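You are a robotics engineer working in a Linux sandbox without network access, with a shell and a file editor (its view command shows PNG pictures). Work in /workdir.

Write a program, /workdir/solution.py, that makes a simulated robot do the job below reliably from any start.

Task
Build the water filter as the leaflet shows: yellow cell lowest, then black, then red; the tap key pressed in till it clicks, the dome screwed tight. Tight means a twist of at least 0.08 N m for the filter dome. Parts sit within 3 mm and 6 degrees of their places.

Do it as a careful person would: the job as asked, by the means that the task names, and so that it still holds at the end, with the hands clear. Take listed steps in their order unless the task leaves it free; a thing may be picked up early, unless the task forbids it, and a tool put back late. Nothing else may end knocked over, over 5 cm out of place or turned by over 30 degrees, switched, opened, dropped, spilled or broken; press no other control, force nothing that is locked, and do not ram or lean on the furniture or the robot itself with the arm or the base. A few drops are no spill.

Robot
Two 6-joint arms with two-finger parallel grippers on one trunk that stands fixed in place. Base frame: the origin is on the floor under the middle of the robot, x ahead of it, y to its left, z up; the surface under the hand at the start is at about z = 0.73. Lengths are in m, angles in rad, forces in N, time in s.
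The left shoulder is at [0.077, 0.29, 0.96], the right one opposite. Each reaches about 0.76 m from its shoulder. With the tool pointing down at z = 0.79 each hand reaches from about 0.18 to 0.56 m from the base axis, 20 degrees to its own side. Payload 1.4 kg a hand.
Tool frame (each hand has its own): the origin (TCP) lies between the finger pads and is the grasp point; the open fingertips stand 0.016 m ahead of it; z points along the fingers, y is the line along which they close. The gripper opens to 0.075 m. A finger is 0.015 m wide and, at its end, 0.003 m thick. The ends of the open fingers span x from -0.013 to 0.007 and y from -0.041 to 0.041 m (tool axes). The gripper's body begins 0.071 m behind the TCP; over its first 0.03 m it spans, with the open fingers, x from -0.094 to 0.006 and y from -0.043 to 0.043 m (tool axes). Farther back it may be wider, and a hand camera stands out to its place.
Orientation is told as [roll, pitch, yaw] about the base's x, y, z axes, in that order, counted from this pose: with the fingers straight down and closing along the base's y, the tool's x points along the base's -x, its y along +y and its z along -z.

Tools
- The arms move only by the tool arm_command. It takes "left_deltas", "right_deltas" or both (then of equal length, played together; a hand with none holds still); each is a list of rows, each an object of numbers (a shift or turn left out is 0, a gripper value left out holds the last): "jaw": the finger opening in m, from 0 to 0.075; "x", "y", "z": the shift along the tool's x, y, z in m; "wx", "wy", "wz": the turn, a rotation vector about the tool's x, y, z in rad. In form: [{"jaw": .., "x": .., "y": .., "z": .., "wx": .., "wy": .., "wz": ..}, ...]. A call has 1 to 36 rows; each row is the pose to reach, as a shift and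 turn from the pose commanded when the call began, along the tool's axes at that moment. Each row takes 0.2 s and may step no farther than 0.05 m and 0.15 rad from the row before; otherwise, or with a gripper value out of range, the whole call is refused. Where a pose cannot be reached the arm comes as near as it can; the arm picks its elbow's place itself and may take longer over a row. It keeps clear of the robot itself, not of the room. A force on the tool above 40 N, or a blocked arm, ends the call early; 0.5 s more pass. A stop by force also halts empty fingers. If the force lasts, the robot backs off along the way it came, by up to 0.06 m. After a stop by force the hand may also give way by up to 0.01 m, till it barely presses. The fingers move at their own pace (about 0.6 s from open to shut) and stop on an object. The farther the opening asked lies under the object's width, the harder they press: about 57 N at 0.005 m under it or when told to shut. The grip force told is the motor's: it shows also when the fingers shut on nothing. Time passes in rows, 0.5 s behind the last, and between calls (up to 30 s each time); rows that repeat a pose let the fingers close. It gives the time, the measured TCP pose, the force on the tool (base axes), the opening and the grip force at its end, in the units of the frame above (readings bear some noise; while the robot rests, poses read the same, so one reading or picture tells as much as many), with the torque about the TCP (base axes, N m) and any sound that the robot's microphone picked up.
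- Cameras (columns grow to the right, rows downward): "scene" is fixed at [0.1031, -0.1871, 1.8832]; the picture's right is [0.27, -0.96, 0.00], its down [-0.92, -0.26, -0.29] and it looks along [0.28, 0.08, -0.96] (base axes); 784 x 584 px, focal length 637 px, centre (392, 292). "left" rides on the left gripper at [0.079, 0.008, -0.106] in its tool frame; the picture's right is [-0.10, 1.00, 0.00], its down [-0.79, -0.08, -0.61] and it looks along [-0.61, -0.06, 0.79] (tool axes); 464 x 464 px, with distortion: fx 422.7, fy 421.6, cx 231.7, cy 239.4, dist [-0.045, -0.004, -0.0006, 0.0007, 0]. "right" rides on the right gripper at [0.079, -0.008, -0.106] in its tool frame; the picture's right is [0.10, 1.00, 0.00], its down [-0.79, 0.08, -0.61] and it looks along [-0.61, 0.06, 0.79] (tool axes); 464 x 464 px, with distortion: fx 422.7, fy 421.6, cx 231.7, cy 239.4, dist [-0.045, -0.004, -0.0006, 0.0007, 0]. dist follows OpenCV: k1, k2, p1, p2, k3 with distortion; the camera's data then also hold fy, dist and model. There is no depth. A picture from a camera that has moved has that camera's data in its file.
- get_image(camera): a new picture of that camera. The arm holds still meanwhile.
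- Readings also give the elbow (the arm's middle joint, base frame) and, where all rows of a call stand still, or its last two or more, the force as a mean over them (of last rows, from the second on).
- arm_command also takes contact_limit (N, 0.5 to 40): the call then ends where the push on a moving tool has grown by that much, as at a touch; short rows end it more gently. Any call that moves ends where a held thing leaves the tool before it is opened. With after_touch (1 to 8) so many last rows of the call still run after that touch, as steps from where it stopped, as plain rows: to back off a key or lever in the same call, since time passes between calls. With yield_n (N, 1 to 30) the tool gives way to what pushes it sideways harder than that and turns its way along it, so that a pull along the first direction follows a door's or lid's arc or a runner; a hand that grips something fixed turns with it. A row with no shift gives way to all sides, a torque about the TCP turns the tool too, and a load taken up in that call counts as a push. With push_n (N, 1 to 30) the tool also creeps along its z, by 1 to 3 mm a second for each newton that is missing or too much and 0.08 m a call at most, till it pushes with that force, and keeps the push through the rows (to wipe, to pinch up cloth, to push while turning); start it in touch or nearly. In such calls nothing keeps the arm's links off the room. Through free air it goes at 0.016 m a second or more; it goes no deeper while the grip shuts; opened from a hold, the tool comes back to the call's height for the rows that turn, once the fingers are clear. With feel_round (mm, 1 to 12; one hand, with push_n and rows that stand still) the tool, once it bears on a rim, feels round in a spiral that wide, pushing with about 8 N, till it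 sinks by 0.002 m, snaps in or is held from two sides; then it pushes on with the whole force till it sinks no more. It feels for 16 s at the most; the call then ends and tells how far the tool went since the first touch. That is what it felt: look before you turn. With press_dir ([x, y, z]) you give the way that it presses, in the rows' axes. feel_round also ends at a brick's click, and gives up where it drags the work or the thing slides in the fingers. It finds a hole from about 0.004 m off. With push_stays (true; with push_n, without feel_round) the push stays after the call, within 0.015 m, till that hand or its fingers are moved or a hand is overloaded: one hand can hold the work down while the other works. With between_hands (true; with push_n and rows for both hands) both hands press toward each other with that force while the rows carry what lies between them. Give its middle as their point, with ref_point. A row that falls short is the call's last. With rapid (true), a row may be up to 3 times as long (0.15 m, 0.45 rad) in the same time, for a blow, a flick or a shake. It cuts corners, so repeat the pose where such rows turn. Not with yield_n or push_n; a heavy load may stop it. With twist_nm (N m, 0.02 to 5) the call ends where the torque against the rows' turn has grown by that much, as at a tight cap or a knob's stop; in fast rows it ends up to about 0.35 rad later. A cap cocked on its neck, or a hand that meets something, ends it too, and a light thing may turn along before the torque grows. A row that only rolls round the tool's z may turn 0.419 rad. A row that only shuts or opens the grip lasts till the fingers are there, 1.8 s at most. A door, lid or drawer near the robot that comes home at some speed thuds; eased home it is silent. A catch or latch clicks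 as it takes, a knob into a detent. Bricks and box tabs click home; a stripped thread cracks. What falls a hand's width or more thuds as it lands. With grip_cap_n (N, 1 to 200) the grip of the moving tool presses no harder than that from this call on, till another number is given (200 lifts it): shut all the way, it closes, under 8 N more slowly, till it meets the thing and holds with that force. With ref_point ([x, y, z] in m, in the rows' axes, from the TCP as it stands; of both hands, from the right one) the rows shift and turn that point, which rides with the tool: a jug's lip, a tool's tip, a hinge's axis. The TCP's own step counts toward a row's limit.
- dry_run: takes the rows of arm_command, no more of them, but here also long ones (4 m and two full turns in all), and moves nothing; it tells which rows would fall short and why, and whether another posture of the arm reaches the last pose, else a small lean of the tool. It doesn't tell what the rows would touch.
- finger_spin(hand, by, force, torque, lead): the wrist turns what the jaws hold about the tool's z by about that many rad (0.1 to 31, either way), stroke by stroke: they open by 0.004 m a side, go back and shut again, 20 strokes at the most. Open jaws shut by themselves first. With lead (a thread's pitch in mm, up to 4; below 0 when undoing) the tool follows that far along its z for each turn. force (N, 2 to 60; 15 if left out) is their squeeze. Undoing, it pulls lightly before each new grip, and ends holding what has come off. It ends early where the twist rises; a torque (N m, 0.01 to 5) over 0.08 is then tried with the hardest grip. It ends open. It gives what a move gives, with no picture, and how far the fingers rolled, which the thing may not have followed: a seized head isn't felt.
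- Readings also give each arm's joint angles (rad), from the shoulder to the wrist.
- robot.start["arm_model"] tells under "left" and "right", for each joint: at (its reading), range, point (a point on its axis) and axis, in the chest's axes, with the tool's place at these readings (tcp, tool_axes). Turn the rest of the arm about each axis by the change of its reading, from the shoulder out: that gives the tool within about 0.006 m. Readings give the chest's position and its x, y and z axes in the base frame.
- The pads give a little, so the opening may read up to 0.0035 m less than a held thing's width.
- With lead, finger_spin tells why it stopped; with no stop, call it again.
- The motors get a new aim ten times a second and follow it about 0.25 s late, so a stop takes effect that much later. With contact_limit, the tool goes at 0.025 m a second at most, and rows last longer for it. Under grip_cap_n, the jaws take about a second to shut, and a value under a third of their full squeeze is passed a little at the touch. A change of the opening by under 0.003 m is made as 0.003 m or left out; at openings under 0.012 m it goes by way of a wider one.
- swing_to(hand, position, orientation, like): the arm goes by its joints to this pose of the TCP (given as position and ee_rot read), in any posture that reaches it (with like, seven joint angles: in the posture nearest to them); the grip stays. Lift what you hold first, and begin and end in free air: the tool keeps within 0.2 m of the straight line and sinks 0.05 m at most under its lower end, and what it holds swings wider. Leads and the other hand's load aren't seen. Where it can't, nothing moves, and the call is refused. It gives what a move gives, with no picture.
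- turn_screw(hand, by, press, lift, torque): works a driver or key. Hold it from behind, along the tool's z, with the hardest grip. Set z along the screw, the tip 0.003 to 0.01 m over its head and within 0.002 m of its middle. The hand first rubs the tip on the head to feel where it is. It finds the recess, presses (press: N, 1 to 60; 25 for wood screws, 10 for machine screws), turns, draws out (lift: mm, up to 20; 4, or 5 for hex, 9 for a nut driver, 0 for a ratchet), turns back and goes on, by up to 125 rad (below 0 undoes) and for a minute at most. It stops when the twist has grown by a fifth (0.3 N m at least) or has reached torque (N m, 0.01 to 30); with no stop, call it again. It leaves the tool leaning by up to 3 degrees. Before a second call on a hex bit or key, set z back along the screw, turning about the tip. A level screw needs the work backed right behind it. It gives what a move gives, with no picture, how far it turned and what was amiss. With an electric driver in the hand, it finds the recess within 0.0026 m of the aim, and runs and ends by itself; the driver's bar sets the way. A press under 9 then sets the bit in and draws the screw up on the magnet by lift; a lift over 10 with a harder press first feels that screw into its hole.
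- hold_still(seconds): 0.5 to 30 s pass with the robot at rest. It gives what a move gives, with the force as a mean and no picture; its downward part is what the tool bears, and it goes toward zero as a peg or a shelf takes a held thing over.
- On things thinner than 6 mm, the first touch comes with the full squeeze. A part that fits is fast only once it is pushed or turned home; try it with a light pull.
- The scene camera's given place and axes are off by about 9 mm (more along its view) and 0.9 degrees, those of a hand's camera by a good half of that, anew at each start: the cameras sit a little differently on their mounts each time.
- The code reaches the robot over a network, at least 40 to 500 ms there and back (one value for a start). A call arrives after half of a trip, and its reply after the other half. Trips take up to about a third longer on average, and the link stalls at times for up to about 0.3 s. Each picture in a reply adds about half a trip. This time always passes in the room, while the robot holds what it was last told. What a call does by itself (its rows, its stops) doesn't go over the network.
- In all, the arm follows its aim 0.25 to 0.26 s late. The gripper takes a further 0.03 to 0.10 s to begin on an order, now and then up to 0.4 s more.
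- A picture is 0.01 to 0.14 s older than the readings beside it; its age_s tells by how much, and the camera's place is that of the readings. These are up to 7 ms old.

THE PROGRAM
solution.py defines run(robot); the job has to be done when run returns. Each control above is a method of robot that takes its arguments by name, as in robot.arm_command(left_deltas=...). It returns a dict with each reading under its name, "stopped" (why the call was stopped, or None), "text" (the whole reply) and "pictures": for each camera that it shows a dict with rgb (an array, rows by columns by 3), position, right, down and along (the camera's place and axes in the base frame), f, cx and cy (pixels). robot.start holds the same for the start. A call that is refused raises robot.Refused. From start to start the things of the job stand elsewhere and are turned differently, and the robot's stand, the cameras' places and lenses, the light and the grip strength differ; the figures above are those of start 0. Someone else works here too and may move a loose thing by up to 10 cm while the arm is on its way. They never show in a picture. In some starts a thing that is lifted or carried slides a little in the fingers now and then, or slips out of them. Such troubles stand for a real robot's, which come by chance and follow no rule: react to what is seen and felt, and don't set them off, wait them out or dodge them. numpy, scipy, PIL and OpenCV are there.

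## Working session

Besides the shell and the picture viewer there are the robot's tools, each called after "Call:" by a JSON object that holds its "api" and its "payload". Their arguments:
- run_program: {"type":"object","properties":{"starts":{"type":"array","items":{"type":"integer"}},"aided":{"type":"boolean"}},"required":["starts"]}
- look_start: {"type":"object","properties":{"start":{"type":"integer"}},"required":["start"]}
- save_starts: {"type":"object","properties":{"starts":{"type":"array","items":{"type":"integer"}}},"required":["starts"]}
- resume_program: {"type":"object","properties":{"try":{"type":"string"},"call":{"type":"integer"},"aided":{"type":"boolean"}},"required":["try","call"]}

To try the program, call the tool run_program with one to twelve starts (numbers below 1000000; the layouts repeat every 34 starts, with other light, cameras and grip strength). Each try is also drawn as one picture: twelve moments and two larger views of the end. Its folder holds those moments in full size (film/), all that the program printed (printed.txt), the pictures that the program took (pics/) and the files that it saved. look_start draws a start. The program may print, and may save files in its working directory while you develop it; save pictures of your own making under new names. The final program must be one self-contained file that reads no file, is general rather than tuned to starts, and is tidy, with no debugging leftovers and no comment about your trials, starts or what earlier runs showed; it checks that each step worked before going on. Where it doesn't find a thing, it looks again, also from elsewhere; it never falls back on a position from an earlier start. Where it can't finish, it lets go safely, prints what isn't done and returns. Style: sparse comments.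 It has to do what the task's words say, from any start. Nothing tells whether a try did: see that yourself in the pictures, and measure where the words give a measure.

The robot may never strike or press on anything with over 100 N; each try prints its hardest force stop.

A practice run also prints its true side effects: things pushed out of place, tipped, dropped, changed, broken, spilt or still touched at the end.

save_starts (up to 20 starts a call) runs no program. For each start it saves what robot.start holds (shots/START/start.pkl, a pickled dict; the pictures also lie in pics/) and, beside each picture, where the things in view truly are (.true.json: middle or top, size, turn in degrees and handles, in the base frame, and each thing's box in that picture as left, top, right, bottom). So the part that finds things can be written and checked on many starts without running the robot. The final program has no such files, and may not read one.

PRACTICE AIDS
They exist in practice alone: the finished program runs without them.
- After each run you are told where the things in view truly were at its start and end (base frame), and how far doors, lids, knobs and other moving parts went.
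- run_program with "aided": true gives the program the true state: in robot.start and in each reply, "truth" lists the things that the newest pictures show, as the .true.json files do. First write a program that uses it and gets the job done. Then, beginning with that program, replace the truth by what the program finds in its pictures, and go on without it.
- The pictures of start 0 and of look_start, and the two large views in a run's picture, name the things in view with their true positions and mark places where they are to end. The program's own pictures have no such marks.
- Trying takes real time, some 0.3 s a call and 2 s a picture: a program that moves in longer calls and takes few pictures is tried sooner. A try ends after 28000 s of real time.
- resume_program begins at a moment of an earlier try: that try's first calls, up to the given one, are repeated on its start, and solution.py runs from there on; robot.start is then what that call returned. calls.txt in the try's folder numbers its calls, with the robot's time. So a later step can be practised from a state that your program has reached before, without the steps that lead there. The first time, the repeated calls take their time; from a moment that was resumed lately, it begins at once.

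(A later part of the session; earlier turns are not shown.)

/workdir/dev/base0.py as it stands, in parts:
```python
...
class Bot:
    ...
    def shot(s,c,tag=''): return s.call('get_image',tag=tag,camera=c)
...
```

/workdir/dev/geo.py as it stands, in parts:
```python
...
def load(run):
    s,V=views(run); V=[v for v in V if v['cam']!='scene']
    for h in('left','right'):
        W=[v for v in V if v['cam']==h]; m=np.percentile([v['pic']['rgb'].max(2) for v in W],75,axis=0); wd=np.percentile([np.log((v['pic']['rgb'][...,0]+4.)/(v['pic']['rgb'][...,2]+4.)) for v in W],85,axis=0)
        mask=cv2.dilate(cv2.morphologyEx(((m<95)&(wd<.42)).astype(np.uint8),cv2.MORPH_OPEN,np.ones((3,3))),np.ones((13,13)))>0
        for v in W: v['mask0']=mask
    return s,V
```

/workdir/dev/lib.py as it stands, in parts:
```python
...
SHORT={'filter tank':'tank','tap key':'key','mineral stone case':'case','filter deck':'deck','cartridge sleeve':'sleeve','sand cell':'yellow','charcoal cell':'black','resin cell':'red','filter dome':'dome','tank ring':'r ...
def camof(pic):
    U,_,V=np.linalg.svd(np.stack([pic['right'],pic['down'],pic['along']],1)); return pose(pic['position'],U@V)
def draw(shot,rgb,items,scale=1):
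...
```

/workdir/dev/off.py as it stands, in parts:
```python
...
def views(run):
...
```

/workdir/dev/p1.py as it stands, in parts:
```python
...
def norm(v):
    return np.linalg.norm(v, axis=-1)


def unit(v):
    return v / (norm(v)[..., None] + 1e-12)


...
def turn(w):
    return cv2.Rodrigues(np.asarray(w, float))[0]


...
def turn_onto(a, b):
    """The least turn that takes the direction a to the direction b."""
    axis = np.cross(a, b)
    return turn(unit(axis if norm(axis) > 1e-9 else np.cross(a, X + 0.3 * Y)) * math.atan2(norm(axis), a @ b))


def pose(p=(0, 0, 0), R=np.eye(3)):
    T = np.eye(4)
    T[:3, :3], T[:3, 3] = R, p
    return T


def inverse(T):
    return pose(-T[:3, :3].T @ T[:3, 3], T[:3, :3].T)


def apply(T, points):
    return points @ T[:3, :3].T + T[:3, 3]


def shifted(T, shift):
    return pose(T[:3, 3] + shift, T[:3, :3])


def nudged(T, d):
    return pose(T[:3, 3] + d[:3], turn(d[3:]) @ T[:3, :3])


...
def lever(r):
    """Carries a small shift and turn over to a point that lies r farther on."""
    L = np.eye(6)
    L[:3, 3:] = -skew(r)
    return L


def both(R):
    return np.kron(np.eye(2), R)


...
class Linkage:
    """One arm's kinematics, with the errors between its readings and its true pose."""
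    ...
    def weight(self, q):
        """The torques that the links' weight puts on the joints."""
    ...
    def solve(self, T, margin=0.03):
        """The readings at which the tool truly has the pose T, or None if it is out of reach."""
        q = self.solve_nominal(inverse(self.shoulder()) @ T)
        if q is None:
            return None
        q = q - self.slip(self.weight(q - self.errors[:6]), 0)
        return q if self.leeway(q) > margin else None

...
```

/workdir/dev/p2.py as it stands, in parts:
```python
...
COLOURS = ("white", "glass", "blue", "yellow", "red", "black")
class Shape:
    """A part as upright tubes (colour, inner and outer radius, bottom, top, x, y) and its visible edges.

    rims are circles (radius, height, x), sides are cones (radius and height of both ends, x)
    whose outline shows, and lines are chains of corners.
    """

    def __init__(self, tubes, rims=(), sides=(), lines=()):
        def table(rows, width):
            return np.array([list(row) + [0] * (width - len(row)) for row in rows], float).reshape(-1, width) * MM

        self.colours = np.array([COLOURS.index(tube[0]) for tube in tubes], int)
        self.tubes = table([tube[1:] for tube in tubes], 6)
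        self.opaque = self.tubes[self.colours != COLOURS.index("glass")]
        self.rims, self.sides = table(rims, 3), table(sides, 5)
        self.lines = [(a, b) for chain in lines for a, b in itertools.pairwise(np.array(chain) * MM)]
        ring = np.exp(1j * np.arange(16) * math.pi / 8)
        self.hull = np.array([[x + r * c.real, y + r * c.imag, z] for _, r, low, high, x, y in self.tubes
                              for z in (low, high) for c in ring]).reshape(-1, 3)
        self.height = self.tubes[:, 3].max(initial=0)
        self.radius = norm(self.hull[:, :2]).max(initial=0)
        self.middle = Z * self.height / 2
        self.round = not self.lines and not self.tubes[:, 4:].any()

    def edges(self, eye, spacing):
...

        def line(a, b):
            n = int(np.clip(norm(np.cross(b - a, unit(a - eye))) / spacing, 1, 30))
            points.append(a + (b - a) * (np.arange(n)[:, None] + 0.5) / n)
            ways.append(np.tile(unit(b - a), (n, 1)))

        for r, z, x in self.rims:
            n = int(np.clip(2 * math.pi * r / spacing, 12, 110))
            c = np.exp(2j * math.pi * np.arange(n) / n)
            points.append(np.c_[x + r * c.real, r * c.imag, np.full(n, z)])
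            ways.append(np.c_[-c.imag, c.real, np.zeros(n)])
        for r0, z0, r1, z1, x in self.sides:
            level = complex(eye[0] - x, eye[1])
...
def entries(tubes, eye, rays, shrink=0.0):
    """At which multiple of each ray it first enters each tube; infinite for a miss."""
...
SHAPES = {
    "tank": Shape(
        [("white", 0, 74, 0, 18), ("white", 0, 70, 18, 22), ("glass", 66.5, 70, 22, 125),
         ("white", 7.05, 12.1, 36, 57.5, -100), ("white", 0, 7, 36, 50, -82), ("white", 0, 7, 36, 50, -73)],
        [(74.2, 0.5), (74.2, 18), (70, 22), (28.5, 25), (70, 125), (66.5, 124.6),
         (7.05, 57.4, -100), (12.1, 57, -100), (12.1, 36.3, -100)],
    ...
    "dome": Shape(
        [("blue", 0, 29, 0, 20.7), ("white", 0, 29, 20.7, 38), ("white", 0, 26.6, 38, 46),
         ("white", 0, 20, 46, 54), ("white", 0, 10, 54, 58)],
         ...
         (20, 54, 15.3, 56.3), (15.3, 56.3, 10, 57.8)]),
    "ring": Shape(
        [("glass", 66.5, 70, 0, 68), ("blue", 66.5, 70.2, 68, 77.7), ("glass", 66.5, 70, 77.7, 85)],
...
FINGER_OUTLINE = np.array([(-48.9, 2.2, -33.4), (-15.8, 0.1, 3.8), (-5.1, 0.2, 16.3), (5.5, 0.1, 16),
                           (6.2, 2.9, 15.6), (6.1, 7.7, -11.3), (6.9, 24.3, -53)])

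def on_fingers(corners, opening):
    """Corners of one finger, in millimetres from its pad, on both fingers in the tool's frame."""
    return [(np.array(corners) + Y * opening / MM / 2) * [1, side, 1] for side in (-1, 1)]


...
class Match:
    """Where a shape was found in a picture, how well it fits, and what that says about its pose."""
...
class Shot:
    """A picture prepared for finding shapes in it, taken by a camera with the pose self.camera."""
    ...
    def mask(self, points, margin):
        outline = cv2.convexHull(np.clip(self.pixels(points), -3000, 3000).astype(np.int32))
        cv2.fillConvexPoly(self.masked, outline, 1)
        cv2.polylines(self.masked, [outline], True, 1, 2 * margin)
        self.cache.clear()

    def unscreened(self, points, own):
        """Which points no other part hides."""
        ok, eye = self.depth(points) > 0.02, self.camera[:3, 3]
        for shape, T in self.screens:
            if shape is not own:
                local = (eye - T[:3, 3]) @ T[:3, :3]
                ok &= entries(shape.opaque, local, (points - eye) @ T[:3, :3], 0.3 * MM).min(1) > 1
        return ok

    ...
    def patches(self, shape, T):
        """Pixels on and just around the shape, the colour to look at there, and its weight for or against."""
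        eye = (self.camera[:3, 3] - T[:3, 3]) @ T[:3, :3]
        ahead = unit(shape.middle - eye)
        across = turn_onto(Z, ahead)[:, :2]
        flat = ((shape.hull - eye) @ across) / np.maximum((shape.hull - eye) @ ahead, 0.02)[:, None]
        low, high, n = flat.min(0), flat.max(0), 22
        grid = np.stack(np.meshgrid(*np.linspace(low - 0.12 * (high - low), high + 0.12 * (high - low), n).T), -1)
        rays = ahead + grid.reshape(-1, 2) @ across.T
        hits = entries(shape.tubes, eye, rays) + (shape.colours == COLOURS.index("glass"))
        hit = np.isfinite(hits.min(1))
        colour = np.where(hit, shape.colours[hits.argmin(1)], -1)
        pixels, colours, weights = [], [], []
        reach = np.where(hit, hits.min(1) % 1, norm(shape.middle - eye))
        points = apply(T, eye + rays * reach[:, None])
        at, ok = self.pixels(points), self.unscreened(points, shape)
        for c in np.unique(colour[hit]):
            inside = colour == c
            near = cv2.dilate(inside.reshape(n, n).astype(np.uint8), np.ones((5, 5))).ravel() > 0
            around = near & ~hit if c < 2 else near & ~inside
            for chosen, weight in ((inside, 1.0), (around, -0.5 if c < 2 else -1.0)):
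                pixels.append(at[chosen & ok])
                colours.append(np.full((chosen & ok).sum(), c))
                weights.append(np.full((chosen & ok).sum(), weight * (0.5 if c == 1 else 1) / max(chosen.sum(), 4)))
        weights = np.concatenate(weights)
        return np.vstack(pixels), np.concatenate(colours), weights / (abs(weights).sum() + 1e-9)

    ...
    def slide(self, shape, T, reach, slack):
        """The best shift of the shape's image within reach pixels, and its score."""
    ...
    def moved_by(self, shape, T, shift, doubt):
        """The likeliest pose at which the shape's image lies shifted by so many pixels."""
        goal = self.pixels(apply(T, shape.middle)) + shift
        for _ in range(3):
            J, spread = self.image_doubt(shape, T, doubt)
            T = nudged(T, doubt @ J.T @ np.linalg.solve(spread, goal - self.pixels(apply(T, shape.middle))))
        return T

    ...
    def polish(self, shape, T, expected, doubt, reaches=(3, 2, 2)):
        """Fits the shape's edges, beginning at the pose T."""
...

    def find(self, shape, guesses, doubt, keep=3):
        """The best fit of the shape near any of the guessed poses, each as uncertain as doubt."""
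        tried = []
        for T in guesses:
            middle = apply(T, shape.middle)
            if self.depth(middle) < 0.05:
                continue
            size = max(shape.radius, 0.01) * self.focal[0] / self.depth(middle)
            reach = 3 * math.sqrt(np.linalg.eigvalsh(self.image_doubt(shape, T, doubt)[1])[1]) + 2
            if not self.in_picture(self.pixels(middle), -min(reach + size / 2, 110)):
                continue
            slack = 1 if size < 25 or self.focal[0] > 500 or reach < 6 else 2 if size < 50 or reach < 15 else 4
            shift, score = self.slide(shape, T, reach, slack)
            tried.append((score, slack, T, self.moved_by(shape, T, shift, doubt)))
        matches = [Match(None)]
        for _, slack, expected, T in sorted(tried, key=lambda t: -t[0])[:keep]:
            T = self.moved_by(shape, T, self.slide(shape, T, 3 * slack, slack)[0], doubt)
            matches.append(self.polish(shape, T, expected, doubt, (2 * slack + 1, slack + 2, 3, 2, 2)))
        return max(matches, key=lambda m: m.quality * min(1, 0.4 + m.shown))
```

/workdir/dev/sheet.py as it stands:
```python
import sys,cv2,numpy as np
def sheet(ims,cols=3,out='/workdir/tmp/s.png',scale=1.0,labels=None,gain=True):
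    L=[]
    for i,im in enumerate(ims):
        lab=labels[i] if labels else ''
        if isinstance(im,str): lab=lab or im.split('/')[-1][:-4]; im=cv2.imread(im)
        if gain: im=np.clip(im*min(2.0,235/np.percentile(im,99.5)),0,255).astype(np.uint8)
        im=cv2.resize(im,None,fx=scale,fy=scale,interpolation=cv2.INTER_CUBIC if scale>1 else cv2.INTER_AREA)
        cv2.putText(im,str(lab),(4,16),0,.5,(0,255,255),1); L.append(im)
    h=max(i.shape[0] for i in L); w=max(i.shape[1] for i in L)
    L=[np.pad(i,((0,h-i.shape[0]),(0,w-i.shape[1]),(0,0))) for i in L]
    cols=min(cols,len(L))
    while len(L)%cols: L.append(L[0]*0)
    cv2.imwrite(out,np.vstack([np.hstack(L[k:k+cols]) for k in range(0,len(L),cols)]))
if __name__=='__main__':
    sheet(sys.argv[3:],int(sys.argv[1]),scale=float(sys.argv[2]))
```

View /workdir/tmp/s.png

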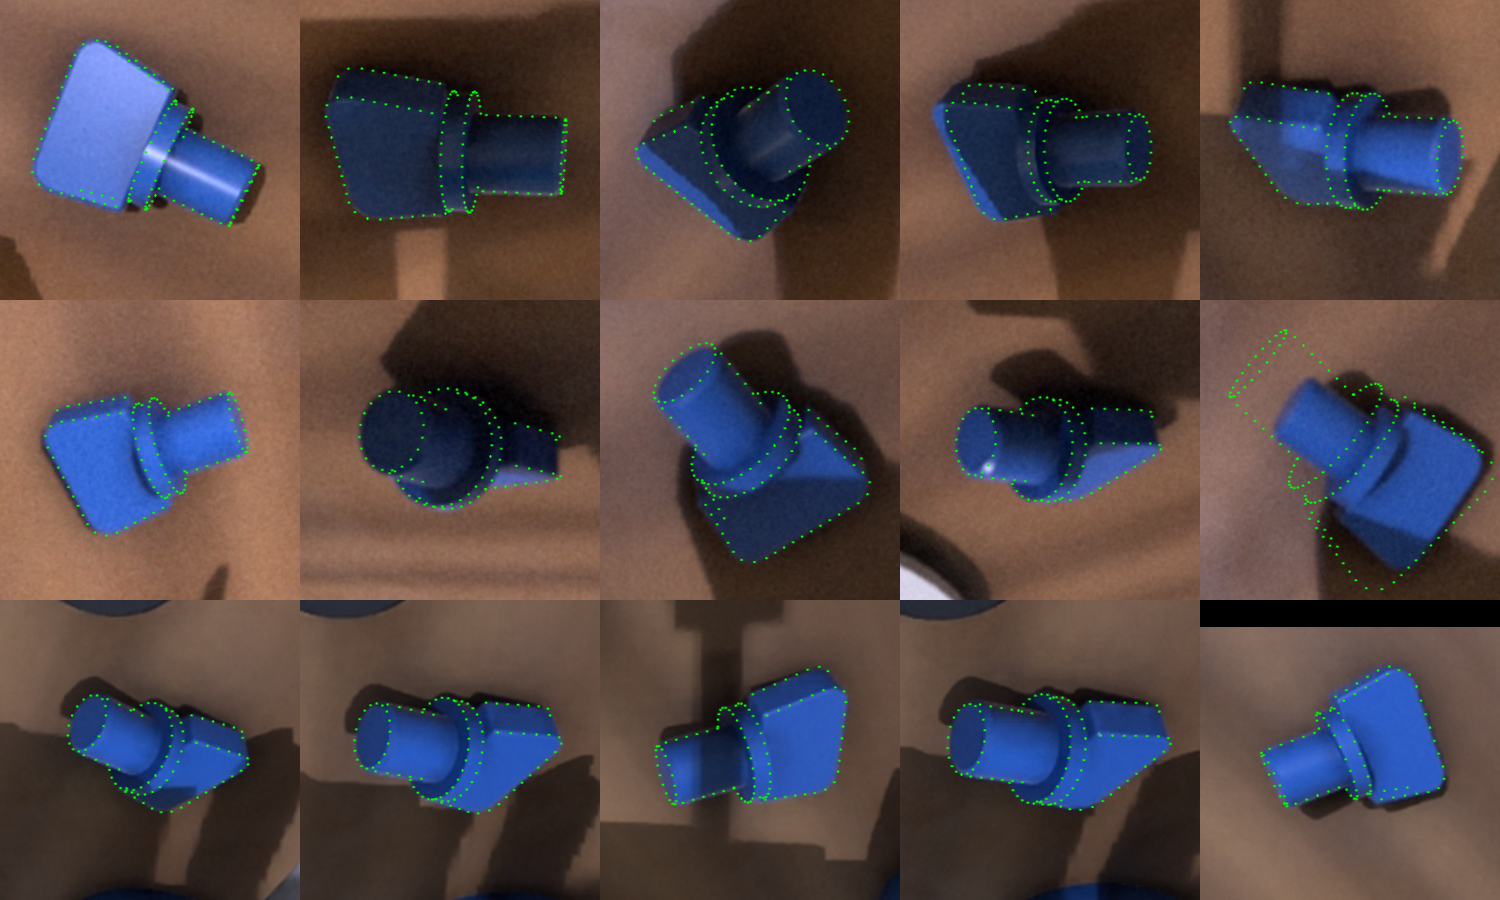

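```bash
cd /workdir; python - <<'E'
s=open('dev/p2.py').read()
s=s.replace('''        hits = entries(shape.tubes, eye, rays) + (shape.colours == COLOURS.index("glass"))
        hit = np.isfinite(hits.min(1))
        colour = np.where(hit, shape.colours[hits.argmin(1)], -1)
        pixels, colours, weights = [], [], []
        reach = np.where(hit, hits.min(1) % 1, norm(shape.middle - eye))
        points = apply(T, eye + rays * reach[:, None])
''','''        hits = entries(shape.tubes, eye, rays)
        hit = np.isfinite(hits.min(1))
        colour = np.where(hit, shape.colours[(hits + (shape.colours == COLOURS.index("glass"))).argmin(1)], -1)
        points = apply(T, eye + rays * np.where(hit, hits.min(1), norm(shape.middle - eye))[:, None])
        pixels, colours, weights = [], [], []
''')
s=s.replace('''            slack = 1 if size < 25''','''            if len(set(shape.colours)) == 1 and not self.shows(shape.colours[0], self.pixels(middle), reach, size):
                continue
            slack = 1 if size < 25''')
s=s.replace('''    def find(self, shape''','''    def shows(self, colour, pixel, reach, size):
        (u0, v0), (u1, v1) = np.maximum([pixel - reach - size, pixel + reach + size], 0).astype(int)
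        return self.colours[colour, v0:v1, u0:u1].sum() > 0.2 * size * size

    def find(self, shape''')
s=s.replace('''

def on_fingers(''','''FINGER_TIP = [*FINGER_OUTLINE[1:6], (6, 0, -11), (-29, 1, -11), (-24, 7, -11)]
FINGER_ROOT = [(6, 0, -11), (6, 7.7, -11), (-29, 1, -11), (-24, 7, -11), (7, 24.3, -53), (7, 24, -71), (7, 2, -71),
               (-80, 3, -68), (-70, 22, -68)]
RACK = np.array([(10, y, z) for y in (-70, 70) for z in (-67, -90)]) * MM


def on_fingers(''')
open('dev/p2.py','w').write(s)
E
cat > dev/p3.py <<'E'

# ---------------------------------------------------------------- what is where

def doubt_of(across, up, tilt, spin):
    return np.diag(np.array([across, across, up, tilt, tilt, spin]) ** 2)


STANDING = doubt_of(0.02, 0.0002, 0.002, 0.001)
ANYHOW = doubt_of(0.02, 0.005, 0.2, 0.2)


def resting(shape, spot, R=np.eye(3), floor=BOARD):
    """The pose of a part turned by R that has its middle over spot and rests on the floor."""
    p = np.r_[spot[:2], 0] - R @ shape.middle
    return pose([p[0], p[1], floor - (shape.hull @ R[2]).min()], R)


class Thing:
    """A part for as long as it stays at one place."""

    def __init__(self, name, T, doubt):
        self.name, self.shape = name, SHAPES[name]
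        self.pose = self.assumed = T
        self.spread = self.doubt = doubt
        self.seen = self.missed = 0

    @property
    def middle(self):
        return apply(self.pose, self.shape.middle)


class View:
    """The posture at which a picture was taken, and what was found in it."""

    def __init__(self, arm=None, q=None, way=None):
        self.arm, self.q, self.way = arm, q, way
        self.weight = arm.weight(q) if arm else None
        self.sightings = []


class World:
    """Estimates the places of the parts together with the errors of both arms and of the scene camera."""

    JOINT_NOISE = np.array([0.7, 0.7, 0.7, 1.2, 1.2, 1.2]) * 1e-3
    SCENE_SPREAD = np.array([0.01, 0.01, 0.015, 0.016, 0.016, 0.016])
    FIT_NOISE = np.array([0.2 * MM] * 3 + [0.003] * 3)

    def __init__(self, arms, scene):
        self.arms, self.scene, self.scene_errors = arms, scene, np.zeros(6)
        self.things, self.views, self.slots = {}, [], {}
        self.adjust()

    def camera(self, view):
        """A view's camera pose, the unknowns it depends on, how it does, and its own noise."""
        if view.arm is None:
            return nudged(self.scene, self.scene_errors), self.slots["scene"], np.eye(6), np.zeros((6, 6))
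        T, J = view.arm.camera(view.q, view.way, view.weight)
        return T, self.slots[view.arm], J, J[:, :6] * self.JOINT_NOISE

    def note(self, view, camera, thing, match):
        """Records a match; thing is None for the hand's own fingers."""
        E = np.c_[match.evidence[:, :6] @ both(camera[:3, :3]), match.evidence[:, 6]]
        view.sightings.append((thing, inverse(camera) @ match.pose, E))
        if view not in self.views:
            self.views.append(view)
            del self.views[24:-40]

    def add_view(self, view, H, b):
        camera, slot, J, noise = self.camera(view)
        rows = np.zeros((len(view.sightings), 6, len(b) + 1))
        shared, own = np.zeros((len(rows) * 6, 6)), np.eye(len(rows) * 6)
        for k, (thing, relative, E) in enumerate(view.sightings):
            T = thing.pose if thing else camera @ inverse(view.arm.mount())
            rows[k, :, -1] = r = E[:, :6] @ gap(inverse(camera) @ T, relative) + E[:, 6]
            by_thing = E[:, :6] @ both(camera[:3, :3].T)
            by_camera = -by_thing @ lever(T[:3, 3] - camera[:3, 3])
            block = slice(6 * k, 6 * k + 6)
            if thing:
                rows[k][:, self.slots[thing]] = by_thing
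                rows[k][:, slot] = by_camera @ J
                shared[block] = by_camera @ noise
            else:
                rows[k][:, slot[12:18]] = by_camera @ J[:, 12:18]
            alone = np.eye(6) + (by_thing * self.FIT_NOISE ** 2) @ by_thing.T
            surprise = r @ np.linalg.solve(alone + shared[block] @ shared[block].T, r)
            own[block, block] = alone * (1 + surprise / 8) * (1 if thing else 4)
        rows = np.linalg.solve(np.linalg.cholesky(own + shared @ shared.T), rows.reshape(len(own), -1))
        used = np.flatnonzero(rows[:, :-1].any(0))
        H[np.ix_(used, used)] += rows[:, used].T @ rows[:, used]
        b[used] += rows[:, used].T @ rows[:, -1]

    def adjust(self, rounds=6):
        things = list(dict.fromkeys(s[0] for view in self.views for s in view.sightings if s[0]))
        sizes = [len(arm.errors) for arm in self.arms] + [6] * (1 + len(things))
        ends = np.cumsum(sizes)
        self.slots = {key: np.arange(end - size, end)
                      for key, size, end in zip([*self.arms, "scene", *things], sizes, ends)}
        for _ in range(rounds):
            H, b = np.zeros((ends[-1], ends[-1])), np.zeros(ends[-1])
            priors = [(np.diag(arm.SPREAD ** 2), arm.errors - arm.USUAL) for arm in self.arms]
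            priors += [(np.diag(self.SCENE_SPREAD ** 2), self.scene_errors)]
            priors += [(thing.spread, gap(thing.pose, thing.assumed)) for thing in things]
            for slot, (spread, astray) in zip(self.slots.values(), priors):
                H[np.ix_(slot, slot)] = firmness = np.linalg.inv(spread)
                b[slot] = firmness @ astray
            for view in self.views:
                self.add_view(view, H, b)
            self.doubt = np.linalg.inv(H)
            step = -self.doubt @ b
            for arm in self.arms:
                arm.errors = arm.errors + step[self.slots[arm]]
            self.scene_errors = self.scene_errors + step[self.slots["scene"]]
            for thing in things:
                slot = self.slots[thing]
                thing.pose, thing.doubt = nudged(thing.pose, step[slot]), self.doubt[np.ix_(slot, slot)]
            if step @ H @ step < 0.3:
                break

    def seeming_doubt(self, view, T, thing=None):
        """How uncertain a pose is as seen from a view: by the camera's errors and by the thing's own."""
        camera, slot, J, noise = self.camera(view)
        L = -lever(T[:3, 3] - camera[:3, 3])
        J, extra = L @ J, L @ noise @ noise.T @ L.T + np.diag(self.FIT_NOISE ** 2)
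        if thing in self.slots:
            J, slot = np.c_[J, np.eye(6)], np.r_[slot, self.slots[thing]]
        elif thing:
            extra = extra + thing.doubt
        return J @ self.doubt[np.ix_(slot, slot)] @ J.T + extra

    def see_fingers(self, shot, view, opening):
        mount = view.arm.mount()
        tool = shot.camera @ inverse(mount)
        slot = self.slots[view.arm][12:18]
        L = both(tool[:3, :3]) @ lever(-mount[:3, 3])
        doubt = L @ self.doubt[np.ix_(slot, slot)] @ L.T + np.diag(self.FIT_NOISE ** 2) * 4
        depths = (-2, -1, 0, 1, 2) if doubt[:3, :3].trace() > (3 * MM) ** 2 else (0,)
        match = shot.find(Shape([], lines=on_fingers(FINGER_OUTLINE, opening)),
                          [shifted(tool, shot.camera[:3, 2] * 4 * MM * d) for d in depths], doubt)
        if match.edges > 0.45:
            self.note(view, shot.camera, None, match)
            self.adjust()
            shot.camera = self.camera(view)[0]
        return match

    def screen(self, shot):
        shot.screens = [(thing.shape, thing.pose) for thing in self.things.values()]

    def recognise(self, shot, view, thing):
        """Looks for a known thing where it is expected."""
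        doubt = self.seeming_doubt(view, thing.pose, thing) * 2
        match = shot.find(thing.shape, [thing.pose], doubt)
        if match.shown > 0.25 and convincing(thing.name, match):
            self.note(view, shot.camera, thing, match)
            thing.seen, thing.missed = thing.seen + 1, 0
            return match
        return None

    def spots(self, near=None, within=0.0):
        """Places at which to look for a part: all over the work top, or around a point."""
        grid = np.array(list(itertools.product(np.arange(0.19, 0.76, 0.06), np.arange(-0.6, 0.62, 0.06))))
        if near is not None:
            grid = grid - grid.mean(0) + near[:2]
            grid = grid[norm(grid - near[:2]) < within + 0.045]
        if "tank" in self.things:
            offset = grid - self.things["tank"].pose[:2, 3]
            grid = grid[(offset[:, 0] > -0.25) & (offset[:, 0] < 0.18) & (offset[:, 1] > -0.54) & (offset[:, 1] < 0.48)]
        return grid

    def discover(self, shot, view, name, spots):
        """Looks for a part all over the given spots, standing as it usually does."""
        shape = SHAPES[name]
        turns = [turn(Z * a * math.pi / 8) @ turn(Y * 1.885) for a in range(16)] if name == "key" else [np.eye(3)]
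        spread = STANDING + doubt_of(0, 0, 0, {"key": 0.2, "tank": 0.05}.get(name, 0))
        guesses = [resting(shape, spot, R) for spot in spots for R in turns]
        ahead = shot.camera[:3, 3] + shot.camera[:3, 2] * min(1, 1.3 * (shot.camera[2, 3] - BOARD))
        doubt = self.seeming_doubt(view, pose(ahead)) + spread
        match = shot.find(shape, guesses, doubt, keep=6)
        return match, spread


def convincing(name, match):
    return match.edges > 0.3 and match.quality > 0.42

E
cat > tmp/d1.py <<'E'
exec(open('dev/lib.py').read())
TR=pickle.load(open('tmp/truth.pkl','rb')); ims=[]
for k in map(int,sys.argv[1:]):
    s=pickle.load(open(f'shots/{k}/start.pkl','rb')); pic=s['pictures']['scene']; T={SHORT.get(n):t for n,t in TR[k].items()}
    W=World([Linkage('left'),Linkage('right')],camof(pic)); v=View(); sh=Shot(pic,W.scene); t0=time.time(); it=[]; line=''
    for n in ['tank','lid','deck','ring','dome','yellow','red','key','case','sleeve','black']:
        m,sp=W.discover(sh,v,n,W.spots())
        if m.pose is None: line+=f' {n}:none'; continue
        e=norm((apply(m.pose,SHAPES[n].middle)-T[n]['centre']-(X*.019 if n=='tank' else 0))[:2]) if n in T else 9
        line+=f" {n}:{m.edges:.2f},{m.colour:.2f}{'' if e<.05 else ' BAD'}"; it.append((SHAPES[n],m.pose,n))
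        if convincing(n,m): W.things[n]=Thing(n,m.pose,sp); sh.mask(apply(m.pose,SHAPES[n].hull*[.8,.8,1]),1)
    print(k,line,round(time.time()-t0,1)); sh.masked[:]=0; ims.append(draw(sh,pic['rgb'],it))
sheet(ims[:4],2,gain=False)
E
rm -f tmp/s.png; python tmp/d1.py 6 7 9 10
```

```text
6  tank:0.72,0.97 lid:0.86,0.79 deck:0.82,0.97 ring:0.67,0.09 BAD dome:0.97,0.43 yellow:0.89,0.40 red:0.87,0.68 key:0.64,0.85 case:0.93,0.89 sleeve:0.95,0.94 black:0.97,0.65 14.4
7  tank:0.47,0.57 BAD lid:1.00,0.75 BAD deck:0.89,0.68 ring:0.55,0.37 dome:0.94,0.46 yellow:0.41,0.00 BAD red:none key:0.71,0.85 case:0.90,0.82 sleeve:0.37,0.71 BAD black:0.98,0.27 11.5
9  tank:0.71,0.97 lid:1.00,0.91 deck:0.80,0.90 ring:0.77,0.18 BAD dome:1.00,0.69 yellow:0.97,0.81 red:0.74,0.80 key:0.67,0.87 case:0.93,0.91 sleeve:0.87,0.76 black:0.99,0.69 13.7
10  tank:0.84,0.89 lid:0.99,0.82 deck:0.64,0.55 ring:0.49,0.14 BAD dome:0.98,0.86 yellow:1.00,0.86 red:1.00,0.91 key:0.72,0.89 case:0.91,0.71 sleeve:0.86,0.77 black:0.99,0.70 16.8
```

View /workdir/tmp/s.png

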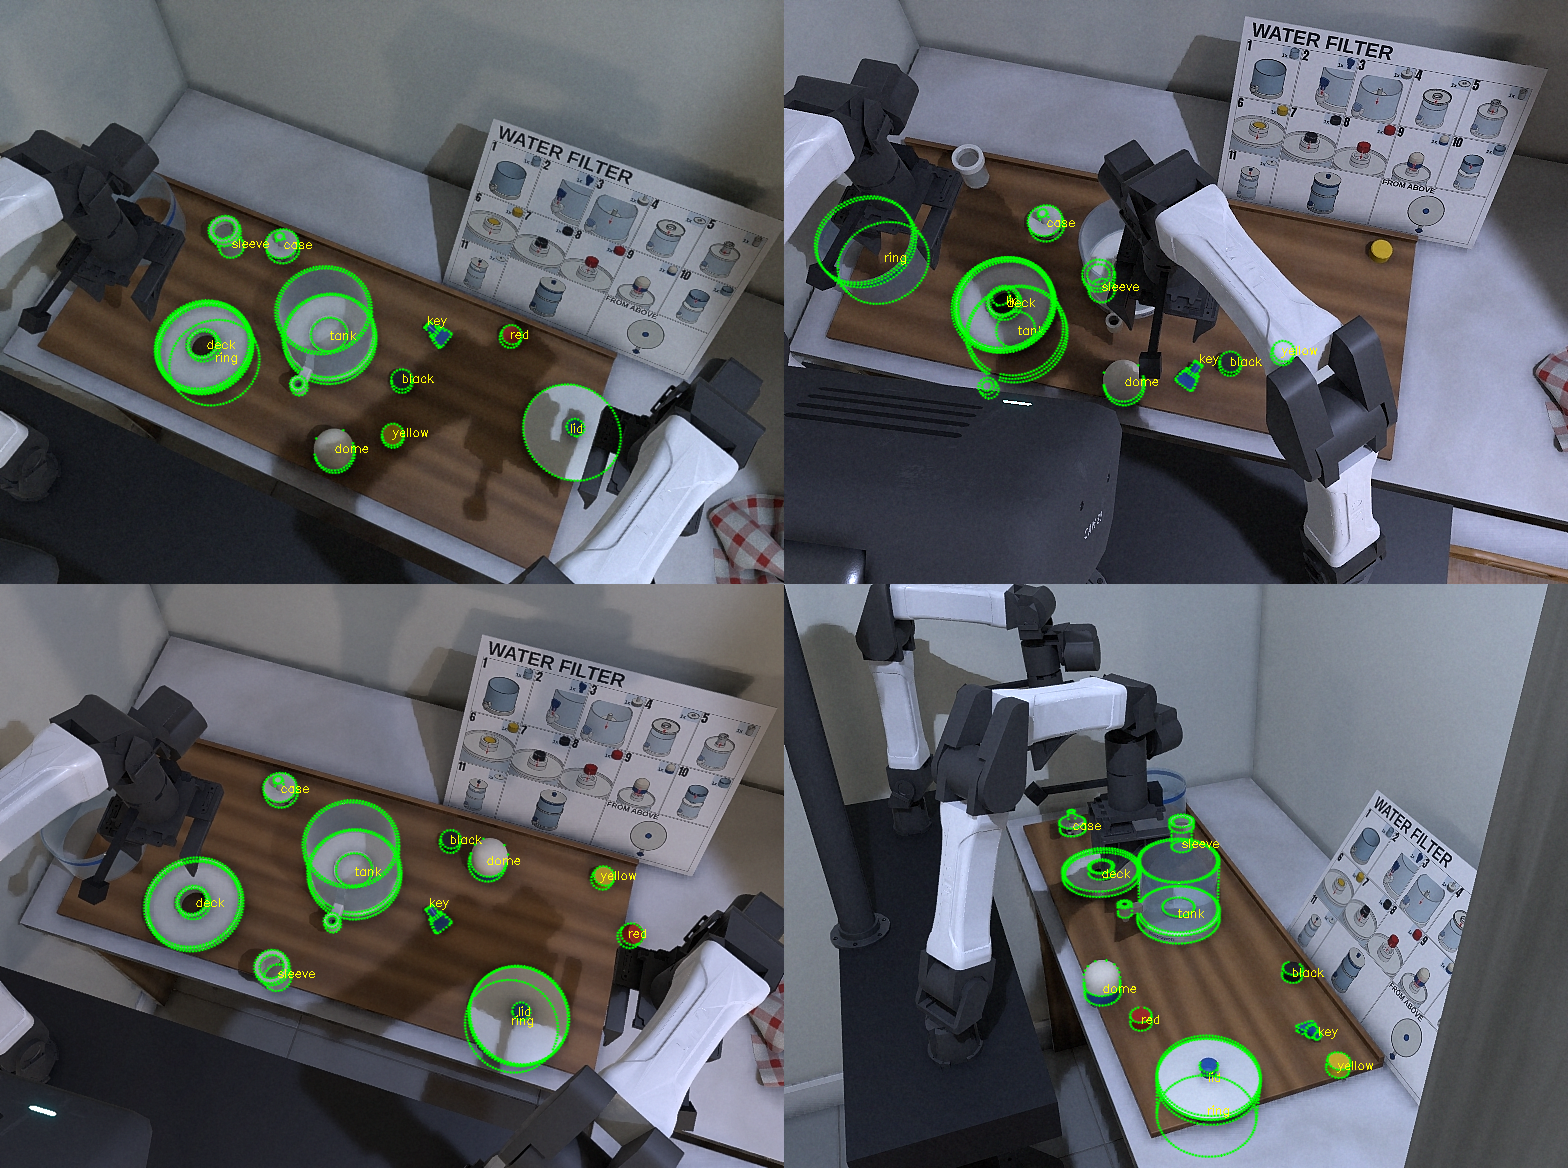

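```bash
cd /workdir; python - <<'E'
s=open('dev/p2.py').read()
s=s.replace('''    whose outline shows, and lines are chains of corners.
''','''    whose outline shows, lines are chains of corners, and cap is a rounded top (radius, base, height).
''')
s=s.replace("sides=(), lines=()):","sides=(), lines=(), cap=()):")
s=s.replace("self.rims, self.sides = table(rims, 3), table(sides, 5)","self.rims, self.sides, self.cap = table(rims, 3), table(sides, 5), np.array(cap) * MM")
s=s.replace('''            line(a, b)
        return''','''            line(a, b)
        if len(self.cap):
            r, z, h = self.cap
            scale = np.array([r, r, h])
            e = (eye - Z * z) / scale
            c = np.exp(2j * math.pi * np.linspace(0, 1, int(np.clip(2 * math.pi * r / spacing, 12, 110)), False))
            u, v = turn_onto(Z, unit(e))[:, :2].T
            circle = e / (e @ e) + math.sqrt(max(1 - 1 / (e @ e), 0)) * (np.outer(c.real, u) + np.outer(c.imag, v))
            points.append((circle * scale + Z * z)[circle[:, 2] > 0])
            ways.append(unit(np.cross(e, circle) * scale)[circle[:, 2] > 0])
        return''')
i=s.index('''        [("blue", 0, 29, 0, 20.7)'''); j=s.index('''    "ring": Shape(''')
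s=s[:i]+'''        [("blue", 0, 29, 0, 20.7), ("white", 0, 29, 20.7, 38), ("white", 0, 26.3, 38, 46),
         ("white", 0, 19, 46, 53.5), ("white", 0, 10, 53.5, 57.6)],
        [(29, 0.3), (29, 20.7)], [(29, 2, 29, 36)], cap=(29, 37, 22)),
'''+s[j:]
s=s.replace("def find(self, shape, guesses, doubt, keep=3):","def find(self, shape, guesses, doubt, keep=3, allowed=None):")
s=s.replace('''            shift, score = self.slide(shape, T, reach, slack)
            tried.append((score, slack, T, self.moved_by(shape, T, shift, doubt)))
        matches = [Match(None)]
        for _, slack, expected, T in sorted(tried, key=lambda t: -t[0])[:keep]:
            T = self.moved_by(shape, T, self.slide(shape, T, 3 * slack, slack)[0], doubt)
            matches.append(self.polish(shape, T, expected, doubt, (2 * slack + 1, slack + 2, 3, 2, 2)))
''','''            tried.append((*self.slide(shape, T, reach, slack), slack, T))
        matches = [Match(None)]
        for shift, _, slack, expected in sorted(tried, key=lambda t: -t[1]):
            T = self.moved_by(shape, expected, shift, doubt)
            if allowed and not allowed(T):
                continue
            T = self.moved_by(shape, T, self.slide(shape, T, 3 * slack, slack)[0], doubt)
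            matches.append(self.polish(shape, T, expected, doubt, (2 * slack + 1, slack + 2, 3, 2, 2)))
            if len(matches) > keep:
                break
''')
s=s.replace('''    def unscreened(self''','''    def mask_fingers(self, tool, opening, own=True):
        for piece in (FINGER_TIP, FINGER_ROOT):
            for corners in on_fingers(piece, opening):
                self.mask(apply(tool, corners * MM), 4)
        if own:
            self.mask(apply(tool, RACK), 4)

    def unscreened(self''')
open('dev/p2.py','w').write(s)
s=open('dev/p3.py').read()
i=s.index('    def discover(')
s=s[:i]+'''    def vacant(self, name, T):
        shape = SHAPES[name]
        middle = apply(T, shape.middle)
        return all(norm((middle - other.middle)[:2]) > shape.girth + other.shape.girth - 0.008
                   for other in self.things.values() if other.name != name)

    def seek(self, shot, view, name, spots):
        """The best match for a part that lies as it usually does on one of the spots."""
        shape = SHAPES[name]
        turns = [turn(Z * a * math.pi / 8) @ turn(Y * 1.885) for a in range(16)] if name == "key" else [np.eye(3)]
        ahead = shot.camera[:3, 3] + shot.camera[:3, 2] * min(1, 1.3 * (shot.camera[2, 3] - BOARD))
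        doubt = self.seeming_doubt(view, pose(ahead)) + usual_spread(name)
        return shot.find(shape, [resting(shape, spot, R) for spot in spots for R in turns], doubt, 6,
                         lambda T: self.vacant(name, T))

    def discover(self, shot, view, names, near=None, within=0.0):
        """Finds those of the named parts that the picture shows plainly, the plainest first."""
        matches = {}
        while names := [name for name in names if name not in self.things]:
            for name in names:
                if name not in matches or not self.vacant(name, matches[name].pose):
                    matches[name] = self.seek(shot, view, name, self.spots(near, within))
            names = [name for name in names if matches[name].shown > 0.5 and plain(name, matches[name])]
            if names:
                name = max(names, key=lambda n: matches[n].quality + SHAPES[n].girth)
                thing = self.things[name] = Thing(name, matches[name].pose, usual_spread(name))
                thing.pose = thing.assumed = settled(name, thing.pose)
                thing.seen = 1
                self.note(view, shot.camera, thing, matches[name])
                self.screen(shot)
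        self.adjust()


def usual_spread(name):
    return STANDING + doubt_of(0, 0, 0, {"key": 0.2, "tank": 0.05}.get(name, 0))


def settled(name, T):
    """The pose in which a part usually rests that is nearest to T."""
    if name == "key":
        R = turn(Z * math.atan2(T[1, 2], T[0, 2])) @ turn(Y * 1.885)
    else:
        R = turn_onto(T[:3, 2], Z) @ T[:3, :3]
    return resting(SHAPES[name], apply(T, SHAPES[name].middle), R)


def convincing(name, match):
    return match.edges > 0.3 and match.quality > 0.42


def plain(name, match):
    return match.edges > 0.45 and match.colour > 0.3 and match.quality > 0.55

'''
open('dev/p3.py','w').write(s)
s=open('dev/p2.py').read()
s=s.replace("        self.middle = Z","        self.girth = self.tubes[:, 1].max(initial=0)\n        self.middle = Z")
open('dev/p2.py','w').write(s)
E
cat >> dev/lib.py <<'E'
IDX=[0,1,3,4,5,6]
def logviews(run):
    s,L=pickle.load(open(f'/workdir/runs/{run}/log.pkl','rb')); last=dict(s); V=[]; way={h:np.zeros(6) for h in('left','right')}; TT={}
    for l in [s]+L:
        for t in l.get('truth',[]):
            if t['name'] in SHORT: TT.setdefault(SHORT[t['name']],t)
    for i,l in enumerate(L):
        if 't' in l:
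            for h in way:
                d=(np.array(l[h+'_joint angles'])-last[h+'_joint angles'])[IDX]; way[h]=np.clip(way[h]+d/.004,-1,1)
        last.update(l); TT.update({SHORT[t['name']]:t for t in l.get('truth',[]) if t['name'] in SHORT})
        for c,p in l.get('pictures',{}).items():
            v=dict(i=i,cam=c,pic=p,tag=l.get('tag'),truth=dict(TT))
            if c!='scene': v.update(q=np.array(last[c+'_joint angles'])[IDX],way=way[c].copy(),w=last[c+'_grip_width'])
            V.append(v)
    return s,V
E
cat > tmp/d2.py <<'E'
exec(open('dev/lib.py').read())
run=sys.argv[1]; s,V=logviews(run); A={h:Linkage(h) for h in('left','right')}; W=World(list(A.values()),camof(s['pictures']['scene'])); ims=[]; rec=[]
for k,v in enumerate(V):
    t0=time.time(); view=View() if v['cam']=='scene' else View(A[v['cam']],v['q'],v['way']); sh=Shot(v['pic'],W.camera(view)[0]); line=''; it=[]; c0=sh.camera
    if view.arm:
        if sum(s_[0] is None for w in W.views if w.arm is view.arm for s_ in w.sightings)<4: m=W.see_fingers(sh,view,v['w']); line+=f' F{m.edges:.2f}'
        sh.mask_fingers(sh.camera@inverse(view.arm.mount()),v['w'])
    W.screen(sh)
    for t in sorted(W.things.values(),key=lambda t:-t.shape.girth):
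        doubt=W.seeming_doubt(view,t.pose,t)*2; m=sh.find(t.shape,[t.pose],doubt)
        if m.pose is None or m.shown<.25: continue
        ok=convincing(t.name,m); d=norm(sh.pixels(apply(m.pose,t.shape.middle))-sh.pixels(t.middle))
        line+=f" {t.name[:4]}:{m.edges*10:.0f},{m.colour*10:.0f},{d:.0f}{'' if ok else '!'}"; it.append((t.shape,m.pose,t.name)); rec.append((k,t.name,m.edges,m.colour,m.shown,d))
        if ok:
            W.note(view,sh.camera,t,m)
            if d>4: W.adjust(); it=[(a,W.camera(view)[0]@inverse(sh.camera)@b,c) for a,b,c in it]; sh.camera=W.camera(view)[0]; W.screen(sh)
    im=draw(sh,v['pic']['rgb'],it); W.adjust(); sh.camera=W.camera(view)[0]; n0=set(W.things)
    if len(n0)<11: W.discover(sh,view,list(SHAPES)); line+=' new '+str(set(W.things)-n0)
    if k<int(sys.argv[2]): print(k,v['cam'][0],line,f'{time.time()-t0:.1f}s',(gap(sh.camera,c0)*1e3).round(0))
    ims.append(im); v['view']=view; v['camera']=sh.camera
for a in A.values(): print((a.errors*1e3).round(1))
for n,t in W.things.items(): print(n,((t.middle-V[0]['truth'][n]['centre'])*1e3).round(1),end='; ')
pickle.dump((ims,rec),open(f'tmp/o_{run}.pkl','wb'))
E
python tmp/d2.py 005_start0 48
```

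```text
0 s  new {'red', 'yellow', 'lid', 'black', 'sleeve', 'case', 'tank', 'deck', 'key', 'dome'} 12.7s [0. 0. 0. 0. 0. 0.]
1 l  F0.98 deck:9,9,15 case:9,7,1 new {'ring'} 0.8s [  1.  -1.  -7.   1. -29.   6.]
2 r  F0.99 lid:10,7,15 key:9,8,2 0.3s [-0.  3.  1. 22. 44. -6.]
3 l  F0.97 deck:8,6,9 tank:8,8,1 lid:6,5,3 dome:5,3,2! case:9,6,1 slee:9,8,1 blac:4,0,2! yell:8,7,3 key:8,5,2 0.4s [-8. -5. -1. -9. 12. 22.]
4 l  F0.99 deck:9,9,3 tank:9,8,1 case:9,7,2 0.3s [ 0. -1.  1. -1.  0.  0.]
5 l  F0.99 deck:9,9,1 tank:9,8,1 case:9,7,1 0.2s [-0. -0. -0.  1.  0.  0.]
6 l  deck:9,8,1 tank:8,9,2 lid:9,2,6 dome:5,3,3! case:10,7,1 slee:10,9,2 blac:4,2,2! red:7,1,2! yell:10,8,2 key:8,7,2 0.4s [-0.  0. -1. -1.  0. -1.]
7 l  deck:9,9,1 case:10,7,1 0.2s [ 0.  0. -0. -0.  1. -0.]
8 l  deck:9,9,1 tank:7,8,1 ring:8,7,1 case:9,7,1 blac:1,1,1! 0.2s [ 0. -0.  0.  0.  1. -1.]
9 l  deck:9,9,4 case:10,7,2 0.2s [ 0. -0. -0. -0. -2.  1.]
10 l  deck:9,9,0 case:9,7,0 0.2s [-0.  0.  0.  0.  0. -0.]
11 l  ring:7,4,1 0.1s [ 0.  0.  0. -1.  0.  0.]
12 l  ring:7,5,1 0.1s [-0. -0.  0. -0. -0.  0.]
13 l  deck:5,7,4 ring:6,3,2 case:9,7,0 0.2s [ 0. -0.  0. -0.  1.  0.]
14 l  deck:8,10,2 ring:7,5,1 0.1s [-0. -0. -0. -0.  0. -0.]
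15 l  ring:7,5,1 0.1s [-0. -0.  0. -0. -0. -0.]
16 l  ring:7,4,0 0.1s [-0.  0. -0.  0. -0. -0.]
17 l  case:10,8,2 0.1s [ 0.  0. -0.  0.  0. -0.]
18 l  tank:8,7,1 lid:6,4,2 dome:6,3,2 case:9,7,1 blac:5,5,1 0.3s [-1. -0.  0.  2. -0.  1.]
19 l  tank:8,8,1 lid:6,3,1 dome:5,3,1! case:9,6,1 blac:6,5,1 0.2s [-0. -0.  0.  1. -1.  0.]
20 l  tank:9,8,0 lid:7,6,1 dome:6,3,0 case:9,7,1 blac:5,3,0! 0.2s [ 0.  0.  0.  0. -0. -0.]
21 l  lid:9,7,1 dome:10,8,1 slee:8,9,3 red:10,8,2 yell:10,8,1 key:8,8,1 0.3s [-1. -0.  0. -1. -0.  0.]
22 l  lid:9,6,0 dome:10,9,1 slee:9,8,1 yell:10,8,1 key:8,8,0 0.2s [-0.  0.  0.  0.  0.  0.]
23 l  tank:9,10,2 dome:10,9,1 slee:9,9,2 yell:10,8,1 0.2s [-0.  0.  0. -0. -0. -0.]
24 l  lid:8,7,1 dome:10,9,1 slee:7,9,1 red:9,8,1 yell:10,8,1 key:8,8,1 0.3s [-0.  0.  0.  0. -0. -0.]
25 l  tank:7,8,1 dome:9,8,1 case:9,8,1 blac:3,2,2! red:9,9,1 0.2s [ 0. -0. -0. -0. -0. -0.]
26 l  tank:8,8,0 dome:8,4,0 slee:8,2,1 blac:7,3,0 red:10,9,0 yell:10,7,1 key:8,8,0 0.3s [ 0. -0. -0. -0. -0.  0.]
27 l  tank:7,8,1 lid:8,8,1 dome:8,3,1 blac:7,3,1 red:10,9,0 yell:10,8,1 key:8,8,1 0.3s [ 0. -0.  0. -0. -0.  0.]
28 l  deck:9,9,0 tank:7,9,1 dome:10,9,2 case:8,7,0 blac:9,8,1 0.3s [-0.  0. -0.  0.  0. -0.]
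29 l  tank:7,9,2 dome:10,9,3 case:7,6,1 blac:10,9,2 0.2s [ 0.  0. -0. -0.  0. -0.]
30 l  tank:7,9,1 lid:8,7,1 dome:6,3,1 blac:7,3,1 red:5,4,1 0.2s [ 0.  0.  0.  0. -0.  0.]
31 l  tank:7,8,0 dome:6,3,1 blac:7,3,0 red:9,9,1 key:8,8,0 0.3s [ 0.  0.  0.  0.  0. -0.]
32 l  tank:7,9,1 lid:8,7,1 dome:6,3,1 blac:7,3,1 red:7,1,1! 0.3s [ 0. -0. -0.  0. -0.  0.]
33 l  tank:8,9,1 lid:9,7,1 dome:8,5,1 case:10,10,2 slee:9,8,1 blac:7,3,1 red:10,9,1 key:8,9,1 0.3s [ 0. -0. -0. -0.  0.  0.]
34 l  tank:8,8,1 lid:8,7,1 dome:7,3,1 blac:6,2,1! red:10,9,1 key:8,8,1 0.3s [ 0.  0.  0. -0. -0.  0.]
35 l  tank:8,9,2 lid:9,5,1 dome:9,8,2 slee:9,9,2 yell:10,9,2 key:8,8,2 0.3s [-0.  0.  0. -0. -0. -0.]
36 l  tank:8,9,1 dome:10,9,1 case:10,7,1 slee:9,9,2 0.3s [-0.  0. -0.  0.  0.  0.]
37 l  deck:10,8,1 tank:7,8,1 dome:10,9,2 case:8,7,1 slee:10,10,2 0.3s [-0. -0. -0.  0.  0.  0.]
38 l  deck:10,8,1 tank:7,9,2 dome:10,9,2 case:9,7,1 slee:9,10,3 blac:6,7,2 0.3s [-0.  0. -0.  0.  0.  0.]
39 s  deck:7,10,0 tank:7,10,0 lid:10,7,0 ring:7,3,1 dome:10,5,0 case:9,9,0 slee:9,8,0 blac:10,7,0 red:10,7,0 yell:9,6,0 key:6,8,0 0.4s [ 1. -1.  1.  1.  1.  1.]
40 r  F0.98 lid:10,8,5 0.3s [-2. -1. -2.  3.  4.  2.]
41 r  F0.97 lid:8,8,5 dome:10,9,2 red:10,9,2 0.4s [ 1. -1.  1. -3. -0.  2.]
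42 r  F0.99 lid:9,8,1 blac:9,8,1 red:10,9,1 key:9,9,2 0.3s [-0. -0.  0. -0.  1.  0.]
43 r  lid:10,8,1 0.1s [ 0. -0. -1. -1. -0.  0.]
44 r  lid:10,9,2 blac:9,8,1 red:10,9,0 0.2s [-0. -0. -0.  1. -1.  0.]
45 r  lid:10,8,2 blac:10,8,2 red:9,8,2 key:8,9,2 0.2s [ 0. -0.  0.  1. -1. -0.]
46 r  lid:10,8,2 dome:9,9,1 blac:10,8,1 red:10,8,2 yell:10,6,1 key:8,9,1 0.3s [-0. -0.  0. -0.  1. -0.]
47 r  lid:9,7,2 0.1s [-0. -0. -0. -1.  0.  1.]
[ -3.2   5.3   1.2 -48.2 -25.1  31.3 -11.3   2.2   0.9  -0.6 -17.   -0.1  -0.3  -3.9   4.3  -5.8   0.7  -0.5   0.    0.    0.1   1.3   5.6  -0. ]
[ -9.  -10.3   3.1  36.8 -19.6   1.    6.4  -2.   -2.3  -3.   -4.2  -0.9   1.2  -1.1   4.4  -1.8  -1.6  -6.3   0.    0.1  -0.1   2.2  -1.6   0. ]
lid [-3.6 -2.6  0.4]; case [-1.8 -2.8  0.5]; tank [16.7 -2.4  0.5]; black [-2.6 -2.8 -0.3]; deck [-1.6 -2.2  0.3]; sleeve [-2.4 -1.9  0.6]; red [-2.8 -3.  -0.2]; yellow [-2.8 -1.9  0.1]; dome [-2.9 -2.4 -0. ]; key [-3.2 -2.   0. ]; ring [-1.1 -2.4  0.5]; 
```

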